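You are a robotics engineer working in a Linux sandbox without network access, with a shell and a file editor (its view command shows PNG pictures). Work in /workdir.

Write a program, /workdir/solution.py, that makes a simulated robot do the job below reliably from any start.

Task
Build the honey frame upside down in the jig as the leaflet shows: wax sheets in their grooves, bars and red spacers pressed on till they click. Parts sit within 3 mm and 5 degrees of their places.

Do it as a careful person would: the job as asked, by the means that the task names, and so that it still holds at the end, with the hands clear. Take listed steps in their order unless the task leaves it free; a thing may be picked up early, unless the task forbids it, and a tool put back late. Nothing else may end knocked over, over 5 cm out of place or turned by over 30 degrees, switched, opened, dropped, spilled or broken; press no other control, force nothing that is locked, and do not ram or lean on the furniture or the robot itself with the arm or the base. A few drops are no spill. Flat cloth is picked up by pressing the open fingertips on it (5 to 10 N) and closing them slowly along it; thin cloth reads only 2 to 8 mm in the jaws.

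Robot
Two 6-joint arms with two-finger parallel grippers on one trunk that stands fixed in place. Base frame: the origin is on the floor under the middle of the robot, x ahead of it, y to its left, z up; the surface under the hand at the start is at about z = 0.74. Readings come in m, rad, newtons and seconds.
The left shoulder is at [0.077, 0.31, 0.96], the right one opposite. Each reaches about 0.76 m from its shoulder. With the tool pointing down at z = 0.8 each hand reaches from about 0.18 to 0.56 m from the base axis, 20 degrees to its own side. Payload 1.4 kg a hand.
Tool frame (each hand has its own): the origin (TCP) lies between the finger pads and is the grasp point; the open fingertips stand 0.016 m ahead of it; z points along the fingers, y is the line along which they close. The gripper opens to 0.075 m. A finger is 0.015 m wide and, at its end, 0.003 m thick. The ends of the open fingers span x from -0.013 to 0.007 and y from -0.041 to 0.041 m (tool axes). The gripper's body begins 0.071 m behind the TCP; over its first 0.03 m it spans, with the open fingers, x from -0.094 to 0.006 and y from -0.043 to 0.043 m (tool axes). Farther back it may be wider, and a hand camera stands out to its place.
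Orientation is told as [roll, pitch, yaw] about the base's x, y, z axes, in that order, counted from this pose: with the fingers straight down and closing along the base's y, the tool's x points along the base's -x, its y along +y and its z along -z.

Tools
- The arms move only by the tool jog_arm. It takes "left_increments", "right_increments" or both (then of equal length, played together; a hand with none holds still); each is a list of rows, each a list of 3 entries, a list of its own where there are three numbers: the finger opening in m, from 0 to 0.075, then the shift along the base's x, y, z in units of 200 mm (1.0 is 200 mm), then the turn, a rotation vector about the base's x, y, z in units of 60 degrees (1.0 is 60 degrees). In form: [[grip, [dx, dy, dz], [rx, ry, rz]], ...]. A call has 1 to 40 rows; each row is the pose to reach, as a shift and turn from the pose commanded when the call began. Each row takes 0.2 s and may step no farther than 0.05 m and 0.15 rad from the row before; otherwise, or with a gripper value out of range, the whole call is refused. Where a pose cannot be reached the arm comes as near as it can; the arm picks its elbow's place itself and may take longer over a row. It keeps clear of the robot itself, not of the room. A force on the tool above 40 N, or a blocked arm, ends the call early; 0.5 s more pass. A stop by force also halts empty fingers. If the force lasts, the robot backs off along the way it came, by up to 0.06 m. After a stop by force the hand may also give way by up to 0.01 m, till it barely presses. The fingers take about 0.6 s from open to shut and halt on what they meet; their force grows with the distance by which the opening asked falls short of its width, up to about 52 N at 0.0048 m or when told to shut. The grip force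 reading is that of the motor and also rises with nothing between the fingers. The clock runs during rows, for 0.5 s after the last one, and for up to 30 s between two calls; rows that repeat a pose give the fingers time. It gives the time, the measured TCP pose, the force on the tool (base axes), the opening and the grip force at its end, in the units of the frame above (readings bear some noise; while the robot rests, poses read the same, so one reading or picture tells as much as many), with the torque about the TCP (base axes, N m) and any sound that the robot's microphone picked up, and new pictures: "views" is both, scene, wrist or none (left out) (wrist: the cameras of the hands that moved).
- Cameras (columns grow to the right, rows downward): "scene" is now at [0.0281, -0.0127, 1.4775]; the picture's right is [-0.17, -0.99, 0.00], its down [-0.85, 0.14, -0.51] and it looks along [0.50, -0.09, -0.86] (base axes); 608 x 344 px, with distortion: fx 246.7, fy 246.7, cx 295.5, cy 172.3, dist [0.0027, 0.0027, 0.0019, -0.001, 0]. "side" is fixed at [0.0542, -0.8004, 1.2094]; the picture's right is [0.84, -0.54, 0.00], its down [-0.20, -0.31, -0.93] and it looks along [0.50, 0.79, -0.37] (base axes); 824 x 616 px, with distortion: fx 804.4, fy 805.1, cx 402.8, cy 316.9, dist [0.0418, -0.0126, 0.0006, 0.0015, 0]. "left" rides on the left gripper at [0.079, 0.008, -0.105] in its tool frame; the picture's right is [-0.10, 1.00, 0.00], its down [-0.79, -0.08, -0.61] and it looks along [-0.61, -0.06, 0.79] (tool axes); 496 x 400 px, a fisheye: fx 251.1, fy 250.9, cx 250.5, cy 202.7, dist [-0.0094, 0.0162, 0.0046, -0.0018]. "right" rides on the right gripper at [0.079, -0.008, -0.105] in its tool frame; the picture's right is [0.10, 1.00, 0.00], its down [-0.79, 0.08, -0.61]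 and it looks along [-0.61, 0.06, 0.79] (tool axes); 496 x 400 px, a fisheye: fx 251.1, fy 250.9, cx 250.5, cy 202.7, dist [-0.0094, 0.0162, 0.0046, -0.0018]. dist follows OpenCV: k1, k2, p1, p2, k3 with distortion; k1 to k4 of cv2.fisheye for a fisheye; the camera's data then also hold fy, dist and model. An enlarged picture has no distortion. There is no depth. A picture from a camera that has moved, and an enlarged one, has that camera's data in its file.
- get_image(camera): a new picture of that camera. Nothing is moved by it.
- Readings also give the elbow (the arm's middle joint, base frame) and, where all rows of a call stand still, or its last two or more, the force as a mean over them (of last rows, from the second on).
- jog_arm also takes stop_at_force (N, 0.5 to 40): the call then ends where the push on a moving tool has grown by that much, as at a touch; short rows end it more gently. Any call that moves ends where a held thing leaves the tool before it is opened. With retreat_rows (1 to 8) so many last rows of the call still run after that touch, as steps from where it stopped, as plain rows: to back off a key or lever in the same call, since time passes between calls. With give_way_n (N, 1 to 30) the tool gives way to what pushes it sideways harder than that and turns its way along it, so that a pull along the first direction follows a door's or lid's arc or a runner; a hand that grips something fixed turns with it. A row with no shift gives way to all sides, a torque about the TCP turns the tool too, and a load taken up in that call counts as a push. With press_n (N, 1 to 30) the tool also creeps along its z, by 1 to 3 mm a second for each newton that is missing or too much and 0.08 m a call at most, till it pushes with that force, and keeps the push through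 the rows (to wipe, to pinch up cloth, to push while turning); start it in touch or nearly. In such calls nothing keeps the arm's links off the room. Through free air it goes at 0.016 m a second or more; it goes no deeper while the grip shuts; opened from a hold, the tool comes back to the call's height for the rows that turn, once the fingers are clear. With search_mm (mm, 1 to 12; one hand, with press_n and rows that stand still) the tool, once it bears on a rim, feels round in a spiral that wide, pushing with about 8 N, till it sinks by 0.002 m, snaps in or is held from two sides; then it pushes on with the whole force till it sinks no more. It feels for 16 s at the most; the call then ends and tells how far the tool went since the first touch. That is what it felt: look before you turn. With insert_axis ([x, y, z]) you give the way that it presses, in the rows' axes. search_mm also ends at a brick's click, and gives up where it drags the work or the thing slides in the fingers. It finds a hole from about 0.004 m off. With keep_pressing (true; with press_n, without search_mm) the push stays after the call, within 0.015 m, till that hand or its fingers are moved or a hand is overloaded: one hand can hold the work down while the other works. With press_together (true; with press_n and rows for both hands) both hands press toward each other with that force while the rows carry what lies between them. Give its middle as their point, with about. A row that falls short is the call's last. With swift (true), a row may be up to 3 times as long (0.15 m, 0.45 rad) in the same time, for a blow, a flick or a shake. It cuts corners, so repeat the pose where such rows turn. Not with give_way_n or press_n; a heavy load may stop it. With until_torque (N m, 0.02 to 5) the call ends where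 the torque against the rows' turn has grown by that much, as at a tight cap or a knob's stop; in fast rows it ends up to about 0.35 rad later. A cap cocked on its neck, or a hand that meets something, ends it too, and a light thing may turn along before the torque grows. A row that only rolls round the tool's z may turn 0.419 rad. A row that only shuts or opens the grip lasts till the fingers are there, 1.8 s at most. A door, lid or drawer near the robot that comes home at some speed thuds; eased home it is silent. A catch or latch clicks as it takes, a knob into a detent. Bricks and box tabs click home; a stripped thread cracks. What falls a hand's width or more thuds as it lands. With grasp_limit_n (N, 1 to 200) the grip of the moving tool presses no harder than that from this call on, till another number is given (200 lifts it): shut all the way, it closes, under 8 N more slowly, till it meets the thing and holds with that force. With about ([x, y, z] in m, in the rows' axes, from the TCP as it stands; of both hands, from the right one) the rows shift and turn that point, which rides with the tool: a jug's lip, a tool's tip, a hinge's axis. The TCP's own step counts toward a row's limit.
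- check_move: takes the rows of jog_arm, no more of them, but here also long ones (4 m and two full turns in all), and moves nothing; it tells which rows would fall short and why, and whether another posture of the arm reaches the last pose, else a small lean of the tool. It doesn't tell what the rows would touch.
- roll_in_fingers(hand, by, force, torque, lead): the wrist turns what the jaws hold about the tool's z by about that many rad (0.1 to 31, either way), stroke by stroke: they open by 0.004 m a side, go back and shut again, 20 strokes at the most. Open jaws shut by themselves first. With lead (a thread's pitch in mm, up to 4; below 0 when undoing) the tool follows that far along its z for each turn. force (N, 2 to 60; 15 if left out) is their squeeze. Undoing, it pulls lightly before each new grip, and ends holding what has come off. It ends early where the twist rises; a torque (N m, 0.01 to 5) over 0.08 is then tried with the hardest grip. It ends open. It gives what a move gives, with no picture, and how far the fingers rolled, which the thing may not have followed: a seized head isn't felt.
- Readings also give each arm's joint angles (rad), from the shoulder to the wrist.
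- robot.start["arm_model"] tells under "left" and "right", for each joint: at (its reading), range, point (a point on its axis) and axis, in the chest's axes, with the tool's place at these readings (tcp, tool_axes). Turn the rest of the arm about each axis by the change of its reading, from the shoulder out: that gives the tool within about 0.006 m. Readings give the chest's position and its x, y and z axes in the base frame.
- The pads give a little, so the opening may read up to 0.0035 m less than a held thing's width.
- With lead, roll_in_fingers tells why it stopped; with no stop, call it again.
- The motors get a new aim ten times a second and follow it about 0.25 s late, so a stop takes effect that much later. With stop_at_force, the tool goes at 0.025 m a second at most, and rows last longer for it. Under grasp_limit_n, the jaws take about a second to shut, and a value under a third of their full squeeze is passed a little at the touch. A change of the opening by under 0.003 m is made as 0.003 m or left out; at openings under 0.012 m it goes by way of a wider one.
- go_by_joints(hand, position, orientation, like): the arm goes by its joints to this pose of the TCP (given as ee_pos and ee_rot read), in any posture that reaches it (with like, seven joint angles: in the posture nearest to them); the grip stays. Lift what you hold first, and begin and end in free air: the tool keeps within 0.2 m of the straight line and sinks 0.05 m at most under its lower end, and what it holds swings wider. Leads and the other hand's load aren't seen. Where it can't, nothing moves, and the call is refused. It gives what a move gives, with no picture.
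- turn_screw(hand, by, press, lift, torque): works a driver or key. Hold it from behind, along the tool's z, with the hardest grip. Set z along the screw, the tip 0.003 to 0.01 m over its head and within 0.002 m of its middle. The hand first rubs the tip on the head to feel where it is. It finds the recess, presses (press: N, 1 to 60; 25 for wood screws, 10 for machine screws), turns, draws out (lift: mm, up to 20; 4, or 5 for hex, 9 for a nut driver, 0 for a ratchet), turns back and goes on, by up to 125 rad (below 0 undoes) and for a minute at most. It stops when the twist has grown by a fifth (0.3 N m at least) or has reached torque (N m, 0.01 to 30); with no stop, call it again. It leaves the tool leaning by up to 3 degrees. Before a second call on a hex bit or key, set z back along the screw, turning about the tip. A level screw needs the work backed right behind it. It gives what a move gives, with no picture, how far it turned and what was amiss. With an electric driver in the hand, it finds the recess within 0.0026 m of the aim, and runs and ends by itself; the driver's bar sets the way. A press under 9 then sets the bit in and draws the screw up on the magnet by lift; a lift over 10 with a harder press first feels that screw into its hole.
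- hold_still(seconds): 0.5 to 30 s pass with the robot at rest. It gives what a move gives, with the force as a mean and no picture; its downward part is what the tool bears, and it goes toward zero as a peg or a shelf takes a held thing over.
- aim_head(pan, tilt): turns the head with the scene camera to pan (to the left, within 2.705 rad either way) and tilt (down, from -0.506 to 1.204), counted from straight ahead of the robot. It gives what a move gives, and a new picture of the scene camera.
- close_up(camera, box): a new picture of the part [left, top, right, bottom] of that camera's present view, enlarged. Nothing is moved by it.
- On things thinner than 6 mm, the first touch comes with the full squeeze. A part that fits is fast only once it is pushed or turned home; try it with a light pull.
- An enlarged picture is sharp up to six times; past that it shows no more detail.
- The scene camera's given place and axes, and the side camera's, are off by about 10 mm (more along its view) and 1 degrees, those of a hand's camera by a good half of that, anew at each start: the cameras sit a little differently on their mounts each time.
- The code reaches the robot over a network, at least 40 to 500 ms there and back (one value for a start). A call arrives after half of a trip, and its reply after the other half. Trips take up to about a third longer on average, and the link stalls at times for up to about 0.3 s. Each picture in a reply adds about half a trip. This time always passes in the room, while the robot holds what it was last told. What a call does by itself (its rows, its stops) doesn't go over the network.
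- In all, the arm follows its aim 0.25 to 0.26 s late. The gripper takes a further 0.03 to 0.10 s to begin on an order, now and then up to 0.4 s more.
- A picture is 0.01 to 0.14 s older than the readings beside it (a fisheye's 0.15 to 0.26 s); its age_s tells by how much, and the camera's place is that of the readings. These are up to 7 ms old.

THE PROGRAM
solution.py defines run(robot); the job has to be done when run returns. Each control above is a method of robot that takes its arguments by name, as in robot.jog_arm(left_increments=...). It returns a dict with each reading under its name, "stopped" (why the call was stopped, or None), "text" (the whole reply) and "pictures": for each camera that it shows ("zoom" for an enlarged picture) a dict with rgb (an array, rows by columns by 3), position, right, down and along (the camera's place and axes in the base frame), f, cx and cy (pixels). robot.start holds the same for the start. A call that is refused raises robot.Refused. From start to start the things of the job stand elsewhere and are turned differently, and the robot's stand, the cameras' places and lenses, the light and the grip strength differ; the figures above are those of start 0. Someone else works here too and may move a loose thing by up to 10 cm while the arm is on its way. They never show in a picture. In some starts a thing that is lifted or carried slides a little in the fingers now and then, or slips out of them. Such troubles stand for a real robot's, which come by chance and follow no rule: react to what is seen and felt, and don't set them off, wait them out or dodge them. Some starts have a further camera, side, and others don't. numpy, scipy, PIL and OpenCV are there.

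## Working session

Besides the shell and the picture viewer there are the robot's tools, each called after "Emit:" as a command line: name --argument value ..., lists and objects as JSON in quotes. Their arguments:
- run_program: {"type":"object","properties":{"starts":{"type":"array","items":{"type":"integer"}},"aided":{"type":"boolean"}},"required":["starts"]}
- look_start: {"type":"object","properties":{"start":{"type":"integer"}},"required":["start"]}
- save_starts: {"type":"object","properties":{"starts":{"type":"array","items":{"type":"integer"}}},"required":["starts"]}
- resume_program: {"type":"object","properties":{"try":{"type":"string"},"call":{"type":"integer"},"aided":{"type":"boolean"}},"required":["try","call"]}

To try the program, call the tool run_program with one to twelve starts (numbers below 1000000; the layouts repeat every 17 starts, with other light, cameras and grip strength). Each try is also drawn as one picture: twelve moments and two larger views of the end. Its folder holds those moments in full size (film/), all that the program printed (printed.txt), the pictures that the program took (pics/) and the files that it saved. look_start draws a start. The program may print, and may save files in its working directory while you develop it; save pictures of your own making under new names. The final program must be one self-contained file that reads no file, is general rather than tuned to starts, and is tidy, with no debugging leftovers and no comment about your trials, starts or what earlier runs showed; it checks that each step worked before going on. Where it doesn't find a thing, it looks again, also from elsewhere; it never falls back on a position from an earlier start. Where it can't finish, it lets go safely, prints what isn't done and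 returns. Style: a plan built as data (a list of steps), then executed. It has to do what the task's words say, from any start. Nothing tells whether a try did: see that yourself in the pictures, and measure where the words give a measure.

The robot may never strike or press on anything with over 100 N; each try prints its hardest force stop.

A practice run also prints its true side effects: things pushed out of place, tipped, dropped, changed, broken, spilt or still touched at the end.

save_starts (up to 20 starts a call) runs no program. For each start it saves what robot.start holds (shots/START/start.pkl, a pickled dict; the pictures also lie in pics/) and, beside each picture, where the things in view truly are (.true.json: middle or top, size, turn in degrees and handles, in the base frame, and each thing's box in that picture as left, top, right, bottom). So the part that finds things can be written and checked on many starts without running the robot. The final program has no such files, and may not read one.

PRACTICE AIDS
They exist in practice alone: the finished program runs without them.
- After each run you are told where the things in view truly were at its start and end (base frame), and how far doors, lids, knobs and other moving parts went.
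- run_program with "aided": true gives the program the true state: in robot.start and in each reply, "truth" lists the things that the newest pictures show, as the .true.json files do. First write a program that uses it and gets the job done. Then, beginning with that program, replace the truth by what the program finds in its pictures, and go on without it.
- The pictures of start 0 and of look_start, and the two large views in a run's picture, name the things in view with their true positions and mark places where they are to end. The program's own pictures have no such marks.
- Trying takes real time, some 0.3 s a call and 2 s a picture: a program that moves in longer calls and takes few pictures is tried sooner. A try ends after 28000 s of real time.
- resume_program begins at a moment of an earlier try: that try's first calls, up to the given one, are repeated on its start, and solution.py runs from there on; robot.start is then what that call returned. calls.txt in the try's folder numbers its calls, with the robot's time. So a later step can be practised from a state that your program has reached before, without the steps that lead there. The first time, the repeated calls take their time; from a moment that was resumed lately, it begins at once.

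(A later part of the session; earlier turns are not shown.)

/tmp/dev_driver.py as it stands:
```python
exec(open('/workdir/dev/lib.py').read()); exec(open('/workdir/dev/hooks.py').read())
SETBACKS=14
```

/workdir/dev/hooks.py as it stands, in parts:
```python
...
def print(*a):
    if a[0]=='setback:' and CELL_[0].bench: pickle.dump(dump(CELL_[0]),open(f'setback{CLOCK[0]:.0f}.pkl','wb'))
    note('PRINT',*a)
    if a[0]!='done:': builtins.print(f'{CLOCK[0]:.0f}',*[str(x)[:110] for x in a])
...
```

View /workdir/runs/041_start175/film.png

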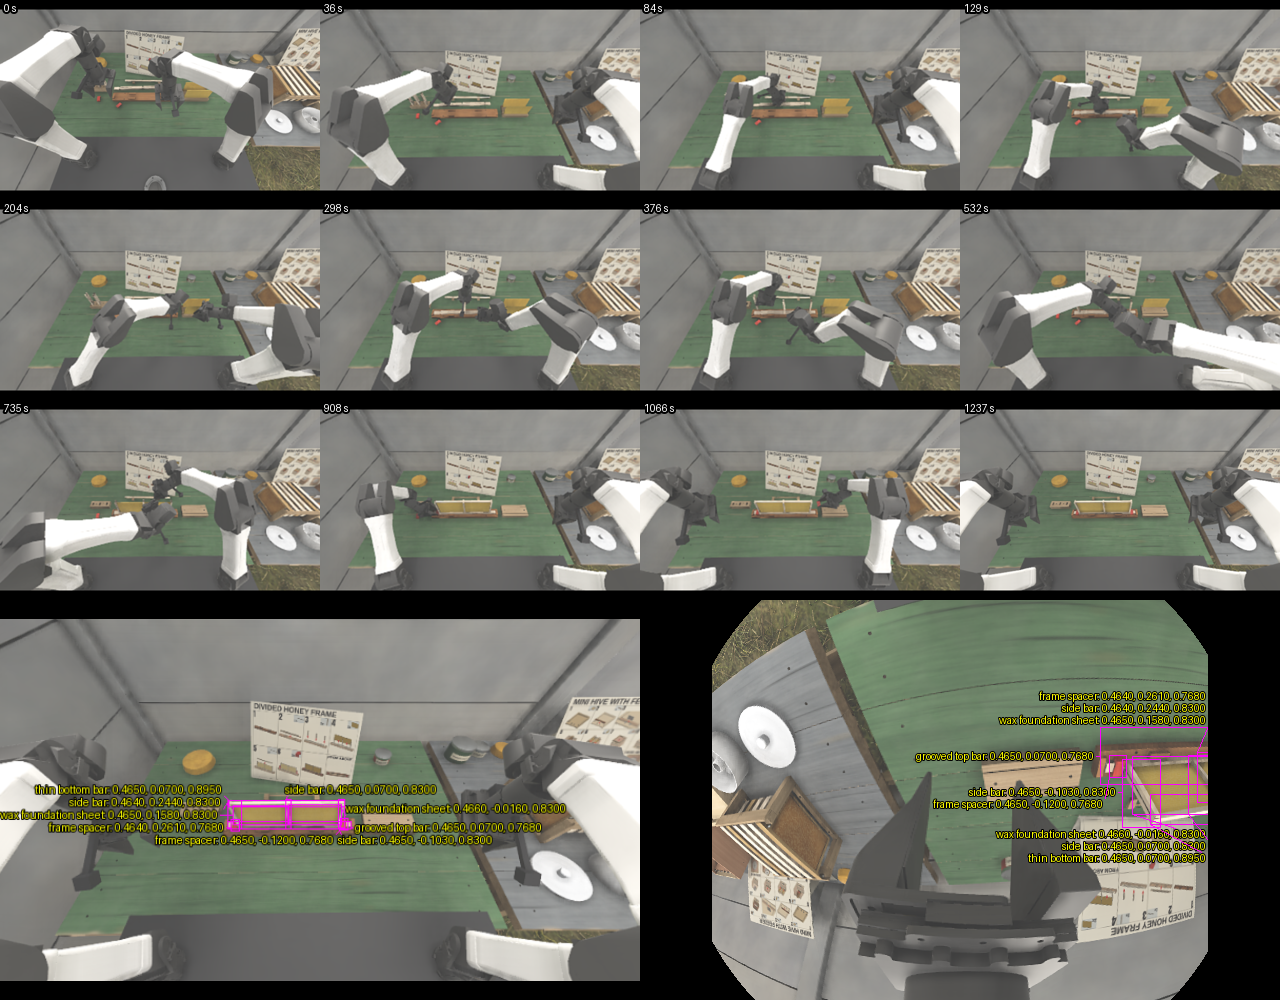

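```bash
cd /workdir; grep -n -B6 -A3 go_by_joints runs/041_start175/calls.txt | awk -F'[ :-]' '{print}' | grep go_by_joints; cat runs/041_start175/printed.txt; ls runs/041_start175/pics | head; ls runs/041_start175/pics | wc -l; du -sh runs; df -h /workdir | tail -1
```

```text
1:1 0.8 s go_by_joints
2:2 1.6 s go_by_joints
4:4 7.9 s go_by_joints
11:11 18.1 s go_by_joints
18:18 27.8 s go_by_joints
30:30 47.6 s go_by_joints
37:37 68.0 s go_by_joints
88:88 145.9 s go_by_joints
121:121 219.6 s go_by_joints
158:158 315.9 s go_by_joints
216:216 461.5 s go_by_joints
252:252 554.7 s go_by_joints
286:286 628.7 s go_by_joints
334:334 742.3 s go_by_joints
382:382 805.5 s go_by_joints
422:422 905.7 s go_by_joints
460:460 1020.8 s go_by_joints
497:497 1116.1 s go_by_joints
524:524 1175.9 s go_by_joints
551:551 1232.2 s go_by_joints
done: lay the top bar in the jig, groove up
done: press on the right side bar
done: press on the middle side bar
done: press on the left side bar
done: slide the left wax sheet into its grooves
done: slide the right wax sheet into its grooves
done: press on the bottom bar
done: press on the left spacer
done: press on the right spacer
000_left.json
000_left.png
000_right.json
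000_right.png
000_scene.json
000_scene.png
000_side.json
000_side.png
009_zoom.json
009_zoom.png
420
15G	runs
/dev/vda        252G   17G   66G  20% /
```

```bash
cd /workdir; for r in 370,386 484,524; do sed -n ${r}p runs/041_start175/calls.txt | tr '\n' ';'; echo; echo; done; ls start0/pics; ls pics | head; ls /workdir/dev; python3 - <<'EOF'
import cv2,glob
im=cv2.imread('/workdir/start0/pics/000_side.png'); print(im.shape)
EOF
```

```text
370 787.0 s close_up;371 791.6 s jog_arm;372 791.7 s close_up;373 791.9 s close_up;374 792.0 s close_up;375 792.2 s close_up;376 792.3 s close_up;377 792.4 s close_up;378 792.6 s close_up;379 796.0 s jog_arm;380 798.1 s jog_arm;381 804.6 s jog_arm;382 805.5 s go_by_joints;383 807.3 s jog_arm;384 809.3 s jog_arm;385 811.3 s jog_arm;386 813.6 s jog_arm;

484 1082.7 s close_up;485 1086.8 s jog_arm;486 1090.4 s jog_arm;487 1094.0 s jog_arm;488 1094.1 s close_up;489 1094.2 s close_up;490 1094.4 s close_up;491 1098.5 s jog_arm;492 1100.7 s jog_arm;493 1102.9 s jog_arm;494 1104.9 s jog_arm;495 1113.8 s jog_arm;496 1115.2 s jog_arm;497 1116.1 s go_by_joints;498 1118.1 s jog_arm;499 1120.5 s jog_arm;500 1122.9 s jog_arm;501 1125.5 s jog_arm;502 1128.3 s jog_arm;503 1131.2 s jog_arm;504 1135.7 s jog_arm;505 1137.1 s jog_arm;506 1140.0 s jog_arm;507 1143.4 s jog_arm;508 1148.2 s jog_arm;509 1148.3 s close_up;510 1148.4 s close_up;511 1151.0 s jog_arm;512 1151.1 s close_up;513 1151.2 s close_up;514 1153.6 s jog_arm;515 1157.2 s jog_arm;516 1159.2 s jog_arm;517 1161.0 s jog_arm;518 1163.0 s jog_arm;519 1165.2 s jog_arm;520 1167.6 s jog_arm;521 1170.2 s jog_arm;522 1173.2 s jog_arm;523 1175.1 s jog_arm;524 1175.9 s go_by_joints;

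000_left.json
000_left.png
000_right.json
000_right.png
000_scene.json
000_scene.png
000_side.json
000_side.png
__pycache__
an_fr.py
an_steps.py
an_tint.py
audit.py
audit2.py
bench.py
drops.py
ex.py
fing.py
hooks.py
kin.py
lib.py
mask.py
meas.py
plan0.py
rec.py
see.py
shape0.py
study.py
study2.py
study3.py
study4.py
study5.py
try1.py
(616, 824, 3)
```

View /workdir/runs/041_start175/pics/000_side.png

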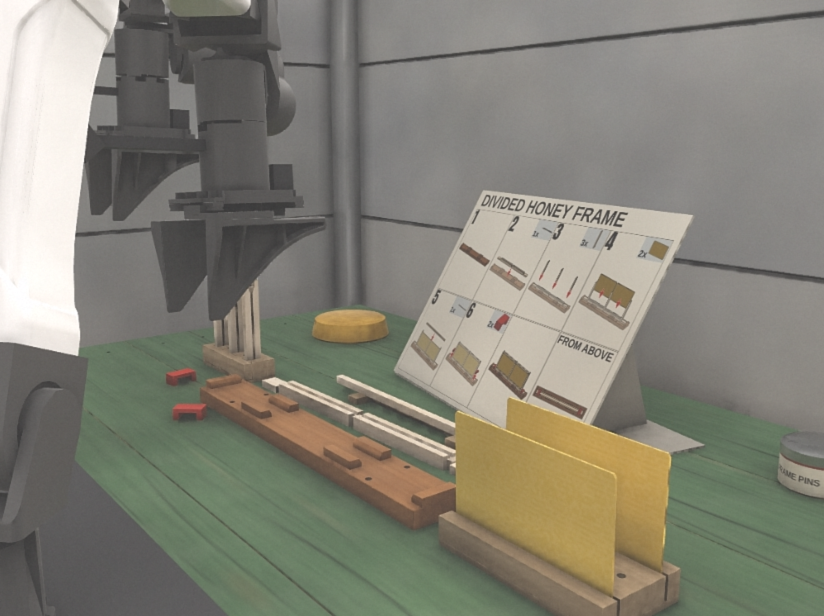

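```bash
cd /workdir; cp solution.py /tmp/final_041.py; cp -r src /tmp/src_041; cp /tmp/dev_driver.py solution.py; cat tools/sum.sh tools/L.sh; rm -rf runs/02*/pics runs/03[0-6]*/pics; df -h /workdir | tail -1
```

```text
#!/bin/bash
# sum.sh RUN : one line per start
for d in /workdir/runs/$1_start*; do s=${d##*start}; echo "$s L$((s%17)) snaps $(grep -o 'heard:.*' $d/log.txt | grep -o 'snap' | wc -l) pops $(grep -o 'heard:.*' $d/log.txt | grep -o 'pop' | wc -l) thud $(grep -c thud $d/log.txt) done $(grep -c 'PRINT done' $d/log.txt) setb $(grep -c 'PRINT setback' $d/log.txt) via $(grep -c '##### .* via' $d/log.txt) repress $(grep -c '### press' $d/log.txt) noroute $(grep -c 'route.*None' $d/log.txt) leant $(grep -c 'leant' $d/log.txt) purch $(grep 'lift done' $d/log.txt | grep -o 'purchase [-0-9.]*' | cut -d' ' -f2 | cut -d. -f1 | tr '\n' ' ') $(tail -1 $d/log.txt | sed 's/ \+/ /g')"; done
#!/bin/bash
# L.sh run start t0 t1
awk -v a=$3 -v b=$4 '$1+0>=a && $1+0<=b' /workdir/runs/$1_start$2/log.txt | sed -E 's/\[-0\. -0\. -0\.\]//; s/ +/ /g; s/-0\. /0 /g; s/\. / /g; s/\.\]/]/g' | cut -c1-${5:-190}
/dev/vda        252G   12G   70G  15% /
```

Emit:
run_program --starts '[182,183,184,185,186,199,200,201,202,203,188,190]'

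```text
start 182: the program ran to its end; ended at 1409 s after 594 calls; force stops 0; side effects: none; picture: runs/042_start182/film.png
truly, at the start (base frame, m): grooved top bar middle [0.554, -0.047, 0.748], turned -92.0 degrees; wax foundation sheet middle [0.451, -0.385, 0.804], turned -90.0 degrees; wax foundation sheet middle [0.509, -0.385, 0.804], turned -90.0 degrees; side bar middle [0.54, 0.355, 0.816], turned -90.0 degrees; side bar middle [0.54, 0.305, 0.816], turned -90.0 degrees; side bar middle [0.54, 0.255, 0.816], turned -90.0 degrees; thin bottom bar middle [0.605, -0.029, 0.755], turned -90.0 degrees; frame spacer middle [0.605, 0.353, 0.747], turned 30.0 degrees; frame spacer middle [0.393, -0.042, 0.747], turned 34.0 degrees
truly, at the end (base frame, m): grooved top bar middle [0.465, -0.03, 0.768], turned -90.0 degrees; wax foundation sheet middle [0.465, 0.057, 0.83], turned 90.0 degrees; wax foundation sheet middle [0.464, -0.116, 0.83], turned 90.0 degrees; side bar middle [0.465, 0.144, 0.83], turned -90.0 degrees; side bar middle [0.465, -0.03, 0.83], turned -91.0 degrees; side bar middle [0.464, -0.203, 0.83], turned -91.0 degrees; thin bottom bar middle [0.465, -0.03, 0.895], turned -90.0 degrees; frame spacer middle [0.464, -0.22, 0.768], turned -91.0 degrees; frame spacer middle [0.466, 0.161, 0.768], turned -90.0 degrees
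1107 setback: the spacer is not between the fingers

start 183: the program ran to its end; ended at 1265 s after 590 calls; force stops 0; side effects: none; picture: runs/042_start183/film.png
truly, at the start (base frame, m): grooved top bar middle [0.548, -0.041, 0.748], turned -88.0 degrees; wax foundation sheet middle [0.451, -0.385, 0.804], turned -90.0 degrees; wax foundation sheet middle [0.509, -0.385, 0.804], turned -90.0 degrees; side bar middle [0.54, 0.355, 0.816], turned -90.0 degrees; side bar middle [0.54, 0.305, 0.816], turned -90.0 degrees; side bar middle [0.54, 0.255, 0.816], turned -90.0 degrees; thin bottom bar middle [0.605, -0.03, 0.755], turned -90.0 degrees; frame spacer middle [0.361, 0.201, 0.747], turned 65.0 degrees; frame spacer middle [0.47, 0.308, 0.747], turned 29.0 degrees
truly, at the end (base frame, m): grooved top bar middle [0.465, -0.03, 0.768], turned -90.0 degrees; wax foundation sheet middle [0.464, 0.056, 0.83], turned 90.0 degrees; wax foundation sheet middle [0.466, -0.116, 0.83], turned 90.0 degrees; side bar middle [0.464, 0.143, 0.83], turned -89.0 degrees; side bar middle [0.465, -0.03, 0.83], turned -90.0 degrees; side bar middle [0.466, -0.204, 0.83], turned -89.0 degrees; thin bottom bar middle [0.465, -0.03, 0.895], turned -90.0 degrees; frame spacer middle [0.466, -0.221, 0.768], turned 90.0 degrees; frame spacer middle [0.464, 0.16, 0.768], turned -90.0 degrees
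799 setback: the spacer is not seen where it should be

start 184: the program ran to its end; ended at 1192 s after 543 calls; force stops 0; side effects: none; picture: runs/042_start184/film.png
truly, at the start (base frame, m): grooved top bar middle [0.332, -0.112, 0.748], turned 66.0 degrees; wax foundation sheet middle [0.451, -0.435, 0.804], turned -90.0 degrees; wax foundation sheet middle [0.509, -0.435, 0.804], turned -90.0 degrees; side bar middle [0.54, 0.305, 0.816], turned -90.0 degrees; side bar middle [0.54, 0.255, 0.816], turned -90.0 degrees; side bar middle [0.54, 0.205, 0.816], turned -90.0 degrees; thin bottom bar middle [0.547, -0.061, 0.745], turned -97.0 degrees; frame spacer middle [0.413, 0.204, 0.747], turned 144.0 degrees; frame spacer middle [0.392, 0.319, 0.747], turned -160.0 degrees
truly, at the end (base frame, m): grooved top bar middle [0.465, -0.08, 0.768], turned 90.0 degrees; wax foundation sheet middle [0.465, 0.006, 0.83], turned 90.0 degrees; wax foundation sheet middle [0.465, -0.167, 0.83], turned 90.0 degrees; side bar middle [0.466, 0.093, 0.83], turned 90.0 degrees; side bar middle [0.465, -0.08, 0.83], turned -90.0 degrees; side bar middle [0.465, -0.254, 0.83], turned -90.0 degrees; thin bottom bar middle [0.465, -0.08, 0.895], turned -90.0 degrees; frame spacer middle [0.466, 0.11, 0.768], turned -89.0 degrees; frame spacer middle [0.465, -0.271, 0.768], turned -90.0 degrees

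start 185: the program ran to its end; ended at 1152 s after 525 calls; force stops 0; side effects: none; picture: runs/042_start185/film.png
truly, at the start (base frame, m): grooved top bar middle [0.542, 0.034, 0.748], turned -87.0 degrees; wax foundation sheet middle [0.451, -0.285, 0.804], turned -90.0 degrees; wax foundation sheet middle [0.509, -0.285, 0.804], turned -90.0 degrees; side bar middle [0.54, 0.455, 0.816], turned -90.0 degrees; side bar middle [0.54, 0.405, 0.816], turned -90.0 degrees; side bar middle [0.54, 0.355, 0.816], turned -90.0 degrees; thin bottom bar middle [0.605, 0.07, 0.755], turned -90.0 degrees; frame spacer middle [0.656, 0.322, 0.747], turned -36.0 degrees; frame spacer middle [0.322, 0.105, 0.747], turned -118.0 degrees
truly, at the end (base frame, m): grooved top bar middle [0.465, 0.07, 0.768], turned -90.0 degrees; wax foundation sheet middle [0.465, 0.156, 0.83], turned -90.0 degrees; wax foundation sheet middle [0.465, -0.017, 0.83], turned -90.0 degrees; side bar middle [0.464, 0.243, 0.83], turned -89.0 degrees; side bar middle [0.465, 0.07, 0.83], turned -90.0 degrees; side bar middle [0.465, -0.104, 0.83], turned -90.0 degrees; thin bottom bar middle [0.465, 0.07, 0.895], turned -90.0 degrees; frame spacer middle [0.466, -0.121, 0.768], turned 91.0 degrees; frame spacer middle [0.464, 0.26, 0.768], turned 89.0 degrees

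start 186: the program ran to its end; ended at 1081 s after 493 calls; force stops 0; side effects: none; picture: runs/042_start186/film.png
truly, at the start (base frame, m): grooved top bar middle [0.561, -0.062, 0.748], turned -89.0 degrees; wax foundation sheet middle [0.451, -0.385, 0.804], turned -90.0 degrees; wax foundation sheet middle [0.509, -0.385, 0.804], turned -90.0 degrees; side bar middle [0.54, 0.355, 0.816], turned -90.0 degrees; side bar middle [0.54, 0.305, 0.816], turned -90.0 degrees; side bar middle [0.54, 0.255, 0.816], turned -90.0 degrees; thin bottom bar middle [0.63, -0.016, 0.745], turned -90.0 degrees; frame spacer middle [0.608, 0.282, 0.747], turned -35.0 degrees; frame spacer middle [0.341, 0.076, 0.747], turned 111.0 degrees
truly, at the end (base frame, m): grooved top bar middle [0.465, -0.03, 0.768], turned -90.0 degrees; wax foundation sheet middle [0.464, 0.057, 0.83], turned 90.0 degrees; wax foundation sheet middle [0.466, -0.116, 0.83], turned 90.0 degrees; side bar middle [0.464, 0.144, 0.83], turned -90.0 degrees; side bar middle [0.465, -0.03, 0.83], turned -90.0 degrees; side bar middle [0.466, -0.203, 0.83], turned -90.0 degrees; thin bottom bar middle [0.465, -0.03, 0.895], turned -90.0 degrees; frame spacer middle [0.466, -0.22, 0.768], turned 90.0 degrees; frame spacer middle [0.464, 0.161, 0.768], turned -90.0 degrees

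start 199: the program ran to its end; ended at 1398 s after 546 calls; force stops 0; side effects: none; picture: runs/042_start199/film.png
truly, at the start (base frame, m): grooved top bar middle [0.554, -0.047, 0.748], turned -92.0 degrees; wax foundation sheet middle [0.451, -0.385, 0.804], turned -90.0 degrees; wax foundation sheet middle [0.509, -0.385, 0.804], turned -90.0 degrees; side bar middle [0.54, 0.355, 0.816], turned -90.0 degrees; side bar middle [0.54, 0.305, 0.816], turned -90.0 degrees; side bar middle [0.54, 0.255, 0.816], turned -90.0 degrees; thin bottom bar middle [0.605, -0.028, 0.755], turned -90.0 degrees; frame spacer middle [0.604, 0.353, 0.747], turned 30.0 degrees; frame spacer middle [0.394, -0.042, 0.747], turned 34.0 degrees
truly, at the end (base frame, m): grooved top bar middle [0.465, -0.03, 0.768], turned -90.0 degrees; wax foundation sheet middle [0.465, 0.057, 0.83], turned 90.0 degrees; wax foundation sheet middle [0.465, -0.117, 0.83], turned 90.0 degrees; side bar middle [0.465, 0.143, 0.83], turned -90.0 degrees; side bar middle [0.465, -0.03, 0.83], turned 90.0 degrees; side bar middle [0.466, -0.204, 0.83], turned -90.0 degrees; thin bottom bar middle [0.465, -0.03, 0.895], turned -90.0 degrees; frame spacer middle [0.466, -0.221, 0.768], turned -90.0 degrees; frame spacer middle [0.465, 0.16, 0.768], turned -89.0 degrees
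128 setback: the right arm was stopped: stopped in row 5 (right hand): the held thing left the tool; the commanded pose is 
1168 setback: the spacer has been moved

start 200: the program ran to its end; ended at 1273 s after 515 calls; force stops 0; side effects: none; picture: runs/042_start200/film.png
truly, at the start (base frame, m): grooved top bar middle [0.548, -0.041, 0.748], turned -88.0 degrees; wax foundation sheet middle [0.451, -0.385, 0.804], turned -90.0 degrees; wax foundation sheet middle [0.509, -0.385, 0.804], turned -90.0 degrees; side bar middle [0.54, 0.355, 0.816], turned -90.0 degrees; side bar middle [0.54, 0.305, 0.816], turned -90.0 degrees; side bar middle [0.54, 0.255, 0.816], turned -90.0 degrees; thin bottom bar middle [0.605, -0.03, 0.755], turned -90.0 degrees; frame spacer middle [0.362, 0.201, 0.747], turned 65.0 degrees; frame spacer middle [0.47, 0.308, 0.747], turned 29.0 degrees
truly, at the end (base frame, m): grooved top bar middle [0.465, -0.03, 0.768], turned -90.0 degrees; wax foundation sheet middle [0.466, 0.057, 0.83], turned 90.0 degrees; wax foundation sheet middle [0.464, -0.117, 0.83], turned 90.0 degrees; side bar middle [0.466, 0.143, 0.83], turned -90.0 degrees; side bar middle [0.465, -0.03, 0.83], turned -90.0 degrees; side bar middle [0.465, -0.204, 0.83], turned -89.0 degrees; thin bottom bar middle [0.465, -0.03, 0.895], turned -90.0 degrees; frame spacer middle [0.466, 0.16, 0.768], turned 90.0 degrees; frame spacer middle [0.465, -0.221, 0.768], turned 90.0 degrees

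start 201: the program ran to its end; ended at 1281 s after 552 calls; force stops 0; side effects: none; picture: runs/042_start201/film.png
truly, at the start (base frame, m): grooved top bar middle [0.332, -0.112, 0.748], turned 66.0 degrees; wax foundation sheet middle [0.451, -0.435, 0.804], turned -90.0 degrees; wax foundation sheet middle [0.509, -0.435, 0.804], turned -90.0 degrees; side bar middle [0.54, 0.305, 0.816], turned -90.0 degrees; side bar middle [0.54, 0.255, 0.816], turned -90.0 degrees; side bar middle [0.54, 0.205, 0.816], turned -90.0 degrees; thin bottom bar middle [0.547, -0.061, 0.745], turned -97.0 degrees; frame spacer middle [0.413, 0.204, 0.747], turned 144.0 degrees; frame spacer middle [0.392, 0.319, 0.747], turned -160.0 degrees
truly, at the end (base frame, m): grooved top bar middle [0.465, -0.08, 0.768], turned 90.0 degrees; wax foundation sheet middle [0.466, 0.007, 0.83], turned 90.0 degrees; wax foundation sheet middle [0.465, -0.166, 0.83], turned 90.0 degrees; side bar middle [0.465, 0.094, 0.83], turned -90.0 degrees; side bar middle [0.465, -0.08, 0.83], turned -90.0 degrees; side bar middle [0.465, -0.253, 0.83], turned -90.0 degrees; thin bottom bar middle [0.465, -0.08, 0.895], turned -90.0 degrees; frame spacer middle [0.465, 0.111, 0.768], turned -89.0 degrees; frame spacer middle [0.465, -0.27, 0.768], turned -91.0 degrees
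1125 setback: the spacer is not seen where it should be

start 202: the program ran to its end; ended at 1281 s after 535 calls; force stops 0; side effects: none; picture: runs/042_start202/film.png
truly, at the start (base frame, m): grooved top bar middle [0.542, 0.034, 0.748], turned -87.0 degrees; wax foundation sheet middle [0.451, -0.285, 0.804], turned -90.0 degrees; wax foundation sheet middle [0.509, -0.285, 0.804], turned -90.0 degrees; side bar middle [0.54, 0.455, 0.816], turned -90.0 degrees; side bar middle [0.54, 0.405, 0.816], turned -90.0 degrees; side bar middle [0.54, 0.355, 0.816], turned -90.0 degrees; thin bottom bar middle [0.605, 0.07, 0.755], turned -90.0 degrees; frame spacer middle [0.656, 0.322, 0.747], turned -36.0 degrees; frame spacer middle [0.322, 0.105, 0.747], turned -118.0 degrees
truly, at the end (base frame, m): grooved top bar middle [0.465, 0.07, 0.768], turned -90.0 degrees; wax foundation sheet middle [0.465, 0.156, 0.83], turned -90.0 degrees; wax foundation sheet middle [0.465, -0.017, 0.83], turned -90.0 degrees; side bar middle [0.464, 0.244, 0.83], turned -90.0 degrees; side bar middle [0.465, 0.07, 0.83], turned -90.0 degrees; side bar middle [0.465, -0.103, 0.83], turned -90.0 degrees; thin bottom bar middle [0.465, 0.07, 0.895], turned -90.0 degrees; frame spacer middle [0.465, -0.12, 0.768], turned 89.0 degrees; frame spacer middle [0.464, 0.261, 0.768], turned 90.0 degrees
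1098 setback: the spacer cannot be brought there as it is held

start 203: the program ran to its end; ended at 1047 s after 491 calls; force stops 0; side effects: none; picture: runs/042_start203/film.png
truly, at the start (base frame, m): grooved top bar middle [0.561, -0.062, 0.748], turned -89.0 degrees; wax foundation sheet middle [0.451, -0.385, 0.804], turned -90.0 degrees; wax foundation sheet middle [0.509, -0.385, 0.804], turned -90.0 degrees; side bar middle [0.54, 0.355, 0.816], turned -90.0 degrees; side bar middle [0.54, 0.305, 0.816], turned -90.0 degrees; side bar middle [0.54, 0.255, 0.816], turned -90.0 degrees; thin bottom bar middle [0.63, -0.017, 0.745], turned -90.0 degrees; frame spacer middle [0.608, 0.282, 0.747], turned -35.0 degrees; frame spacer middle [0.341, 0.076, 0.747], turned 111.0 degrees
truly, at the end (base frame, m): grooved top bar middle [0.465, -0.03, 0.768], turned -90.0 degrees; wax foundation sheet middle [0.465, 0.057, 0.83], turned 90.0 degrees; wax foundation sheet middle [0.465, -0.116, 0.83], turned 90.0 degrees; side bar middle [0.466, 0.144, 0.83], turned -90.0 degrees; side bar middle [0.465, -0.03, 0.83], turned -90.0 degrees; side bar middle [0.465, -0.203, 0.83], turned -90.0 degrees; thin bottom bar middle [0.465, -0.03, 0.895], turned -90.0 degrees; frame spacer middle [0.465, -0.22, 0.768], turned -90.0 degrees; frame spacer middle [0.466, 0.161, 0.768], turned -89.0 degrees
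859 setback: the spacer is not seen where it should be

start 188: the program ran to its end; ended at 2335 s after 979 calls; force stops 1, the hardest at 40 N; side effects: none; picture: runs/042_start188/film.png
truly, at the start (base frame, m): grooved top bar middle [0.556, -0.136, 0.748], turned -86.0 degrees; wax foundation sheet middle [0.451, -0.435, 0.804], turned -90.0 degrees; wax foundation sheet middle [0.509, -0.435, 0.804], turned -90.0 degrees; side bar middle [0.54, 0.305, 0.816], turned -90.0 degrees; side bar middle [0.54, 0.255, 0.816], turned -90.0 degrees; side bar middle [0.54, 0.205, 0.816], turned -90.0 degrees; thin bottom bar middle [0.653, -0.107, 0.745], turned -103.0 degrees; frame spacer middle [0.62, 0.275, 0.747], turned 95.0 degrees; frame spacer middle [0.296, 0.083, 0.747], turned -70.0 degrees
truly, at the end (base frame, m): grooved top bar middle [0.465, -0.08, 0.768], turned -90.0 degrees; wax foundation sheet middle [0.465, 0.008, 0.83], turned 90.0 degrees; wax foundation sheet middle [0.465, -0.166, 0.83], turned 90.0 degrees; side bar middle [0.465, 0.094, 0.83], turned -90.0 degrees; side bar middle [0.465, -0.08, 0.83], turned -90.0 degrees; side bar middle [0.465, -0.253, 0.83], turned 90.0 degrees; thin bottom bar middle [0.465, -0.08, 0.895], turned -90.0 degrees; frame spacer middle [0.465, -0.27, 0.768], turned -91.0 degrees; frame spacer middle [0.465, 0.111, 0.768], turned 91.0 degrees
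1108 setback: the hand does not get to the spacer
1336 setback: the hand does not get to the spacer
1579 setback: the hand does not get to the spacer
1816 setback: the hand does not get to the spacer
2086 setback: the spacer is not seen where it should be

start 190: the program ran to its end; ended at 1417 s after 533 calls; force stops 0; side effects: none; picture: runs/042_start190/film.png
truly, at the start (base frame, m): grooved top bar middle [0.557, -0.016, 0.748], turned -89.0 degrees; wax foundation sheet middle [0.451, -0.385, 0.804], turned -90.0 degrees; wax foundation sheet middle [0.509, -0.385, 0.804], turned -90.0 degrees; side bar middle [0.54, 0.355, 0.816], turned -90.0 degrees; side bar middle [0.54, 0.305, 0.816], turned -90.0 degrees; side bar middle [0.54, 0.255, 0.816], turned -90.0 degrees; thin bottom bar middle [0.606, -0.028, 0.755], turned -90.0 degrees; frame spacer middle [0.708, 0.239, 0.747], turned 55.0 degrees; frame spacer middle [0.524, 0.411, 0.747], turned -75.0 degrees
truly, at the end (base frame, m): grooved top bar middle [0.465, -0.03, 0.768], turned -90.0 degrees; wax foundation sheet middle [0.464, 0.056, 0.83], turned 90.0 degrees; wax foundation sheet middle [0.466, -0.117, 0.83], turned 90.0 degrees; side bar middle [0.465, 0.143, 0.83], turned -89.0 degrees; side bar middle [0.465, -0.03, 0.83], turned -90.0 degrees; side bar middle [0.466, -0.204, 0.83], turned -89.0 degrees; thin bottom bar middle [0.465, -0.03, 0.895], turned -90.0 degrees; frame spacer middle [0.464, 0.16, 0.768], turned -90.0 degrees; frame spacer middle [0.466, -0.221, 0.768], turned 90.0 degrees
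889 setback: the spacer is not seen where it should be
```

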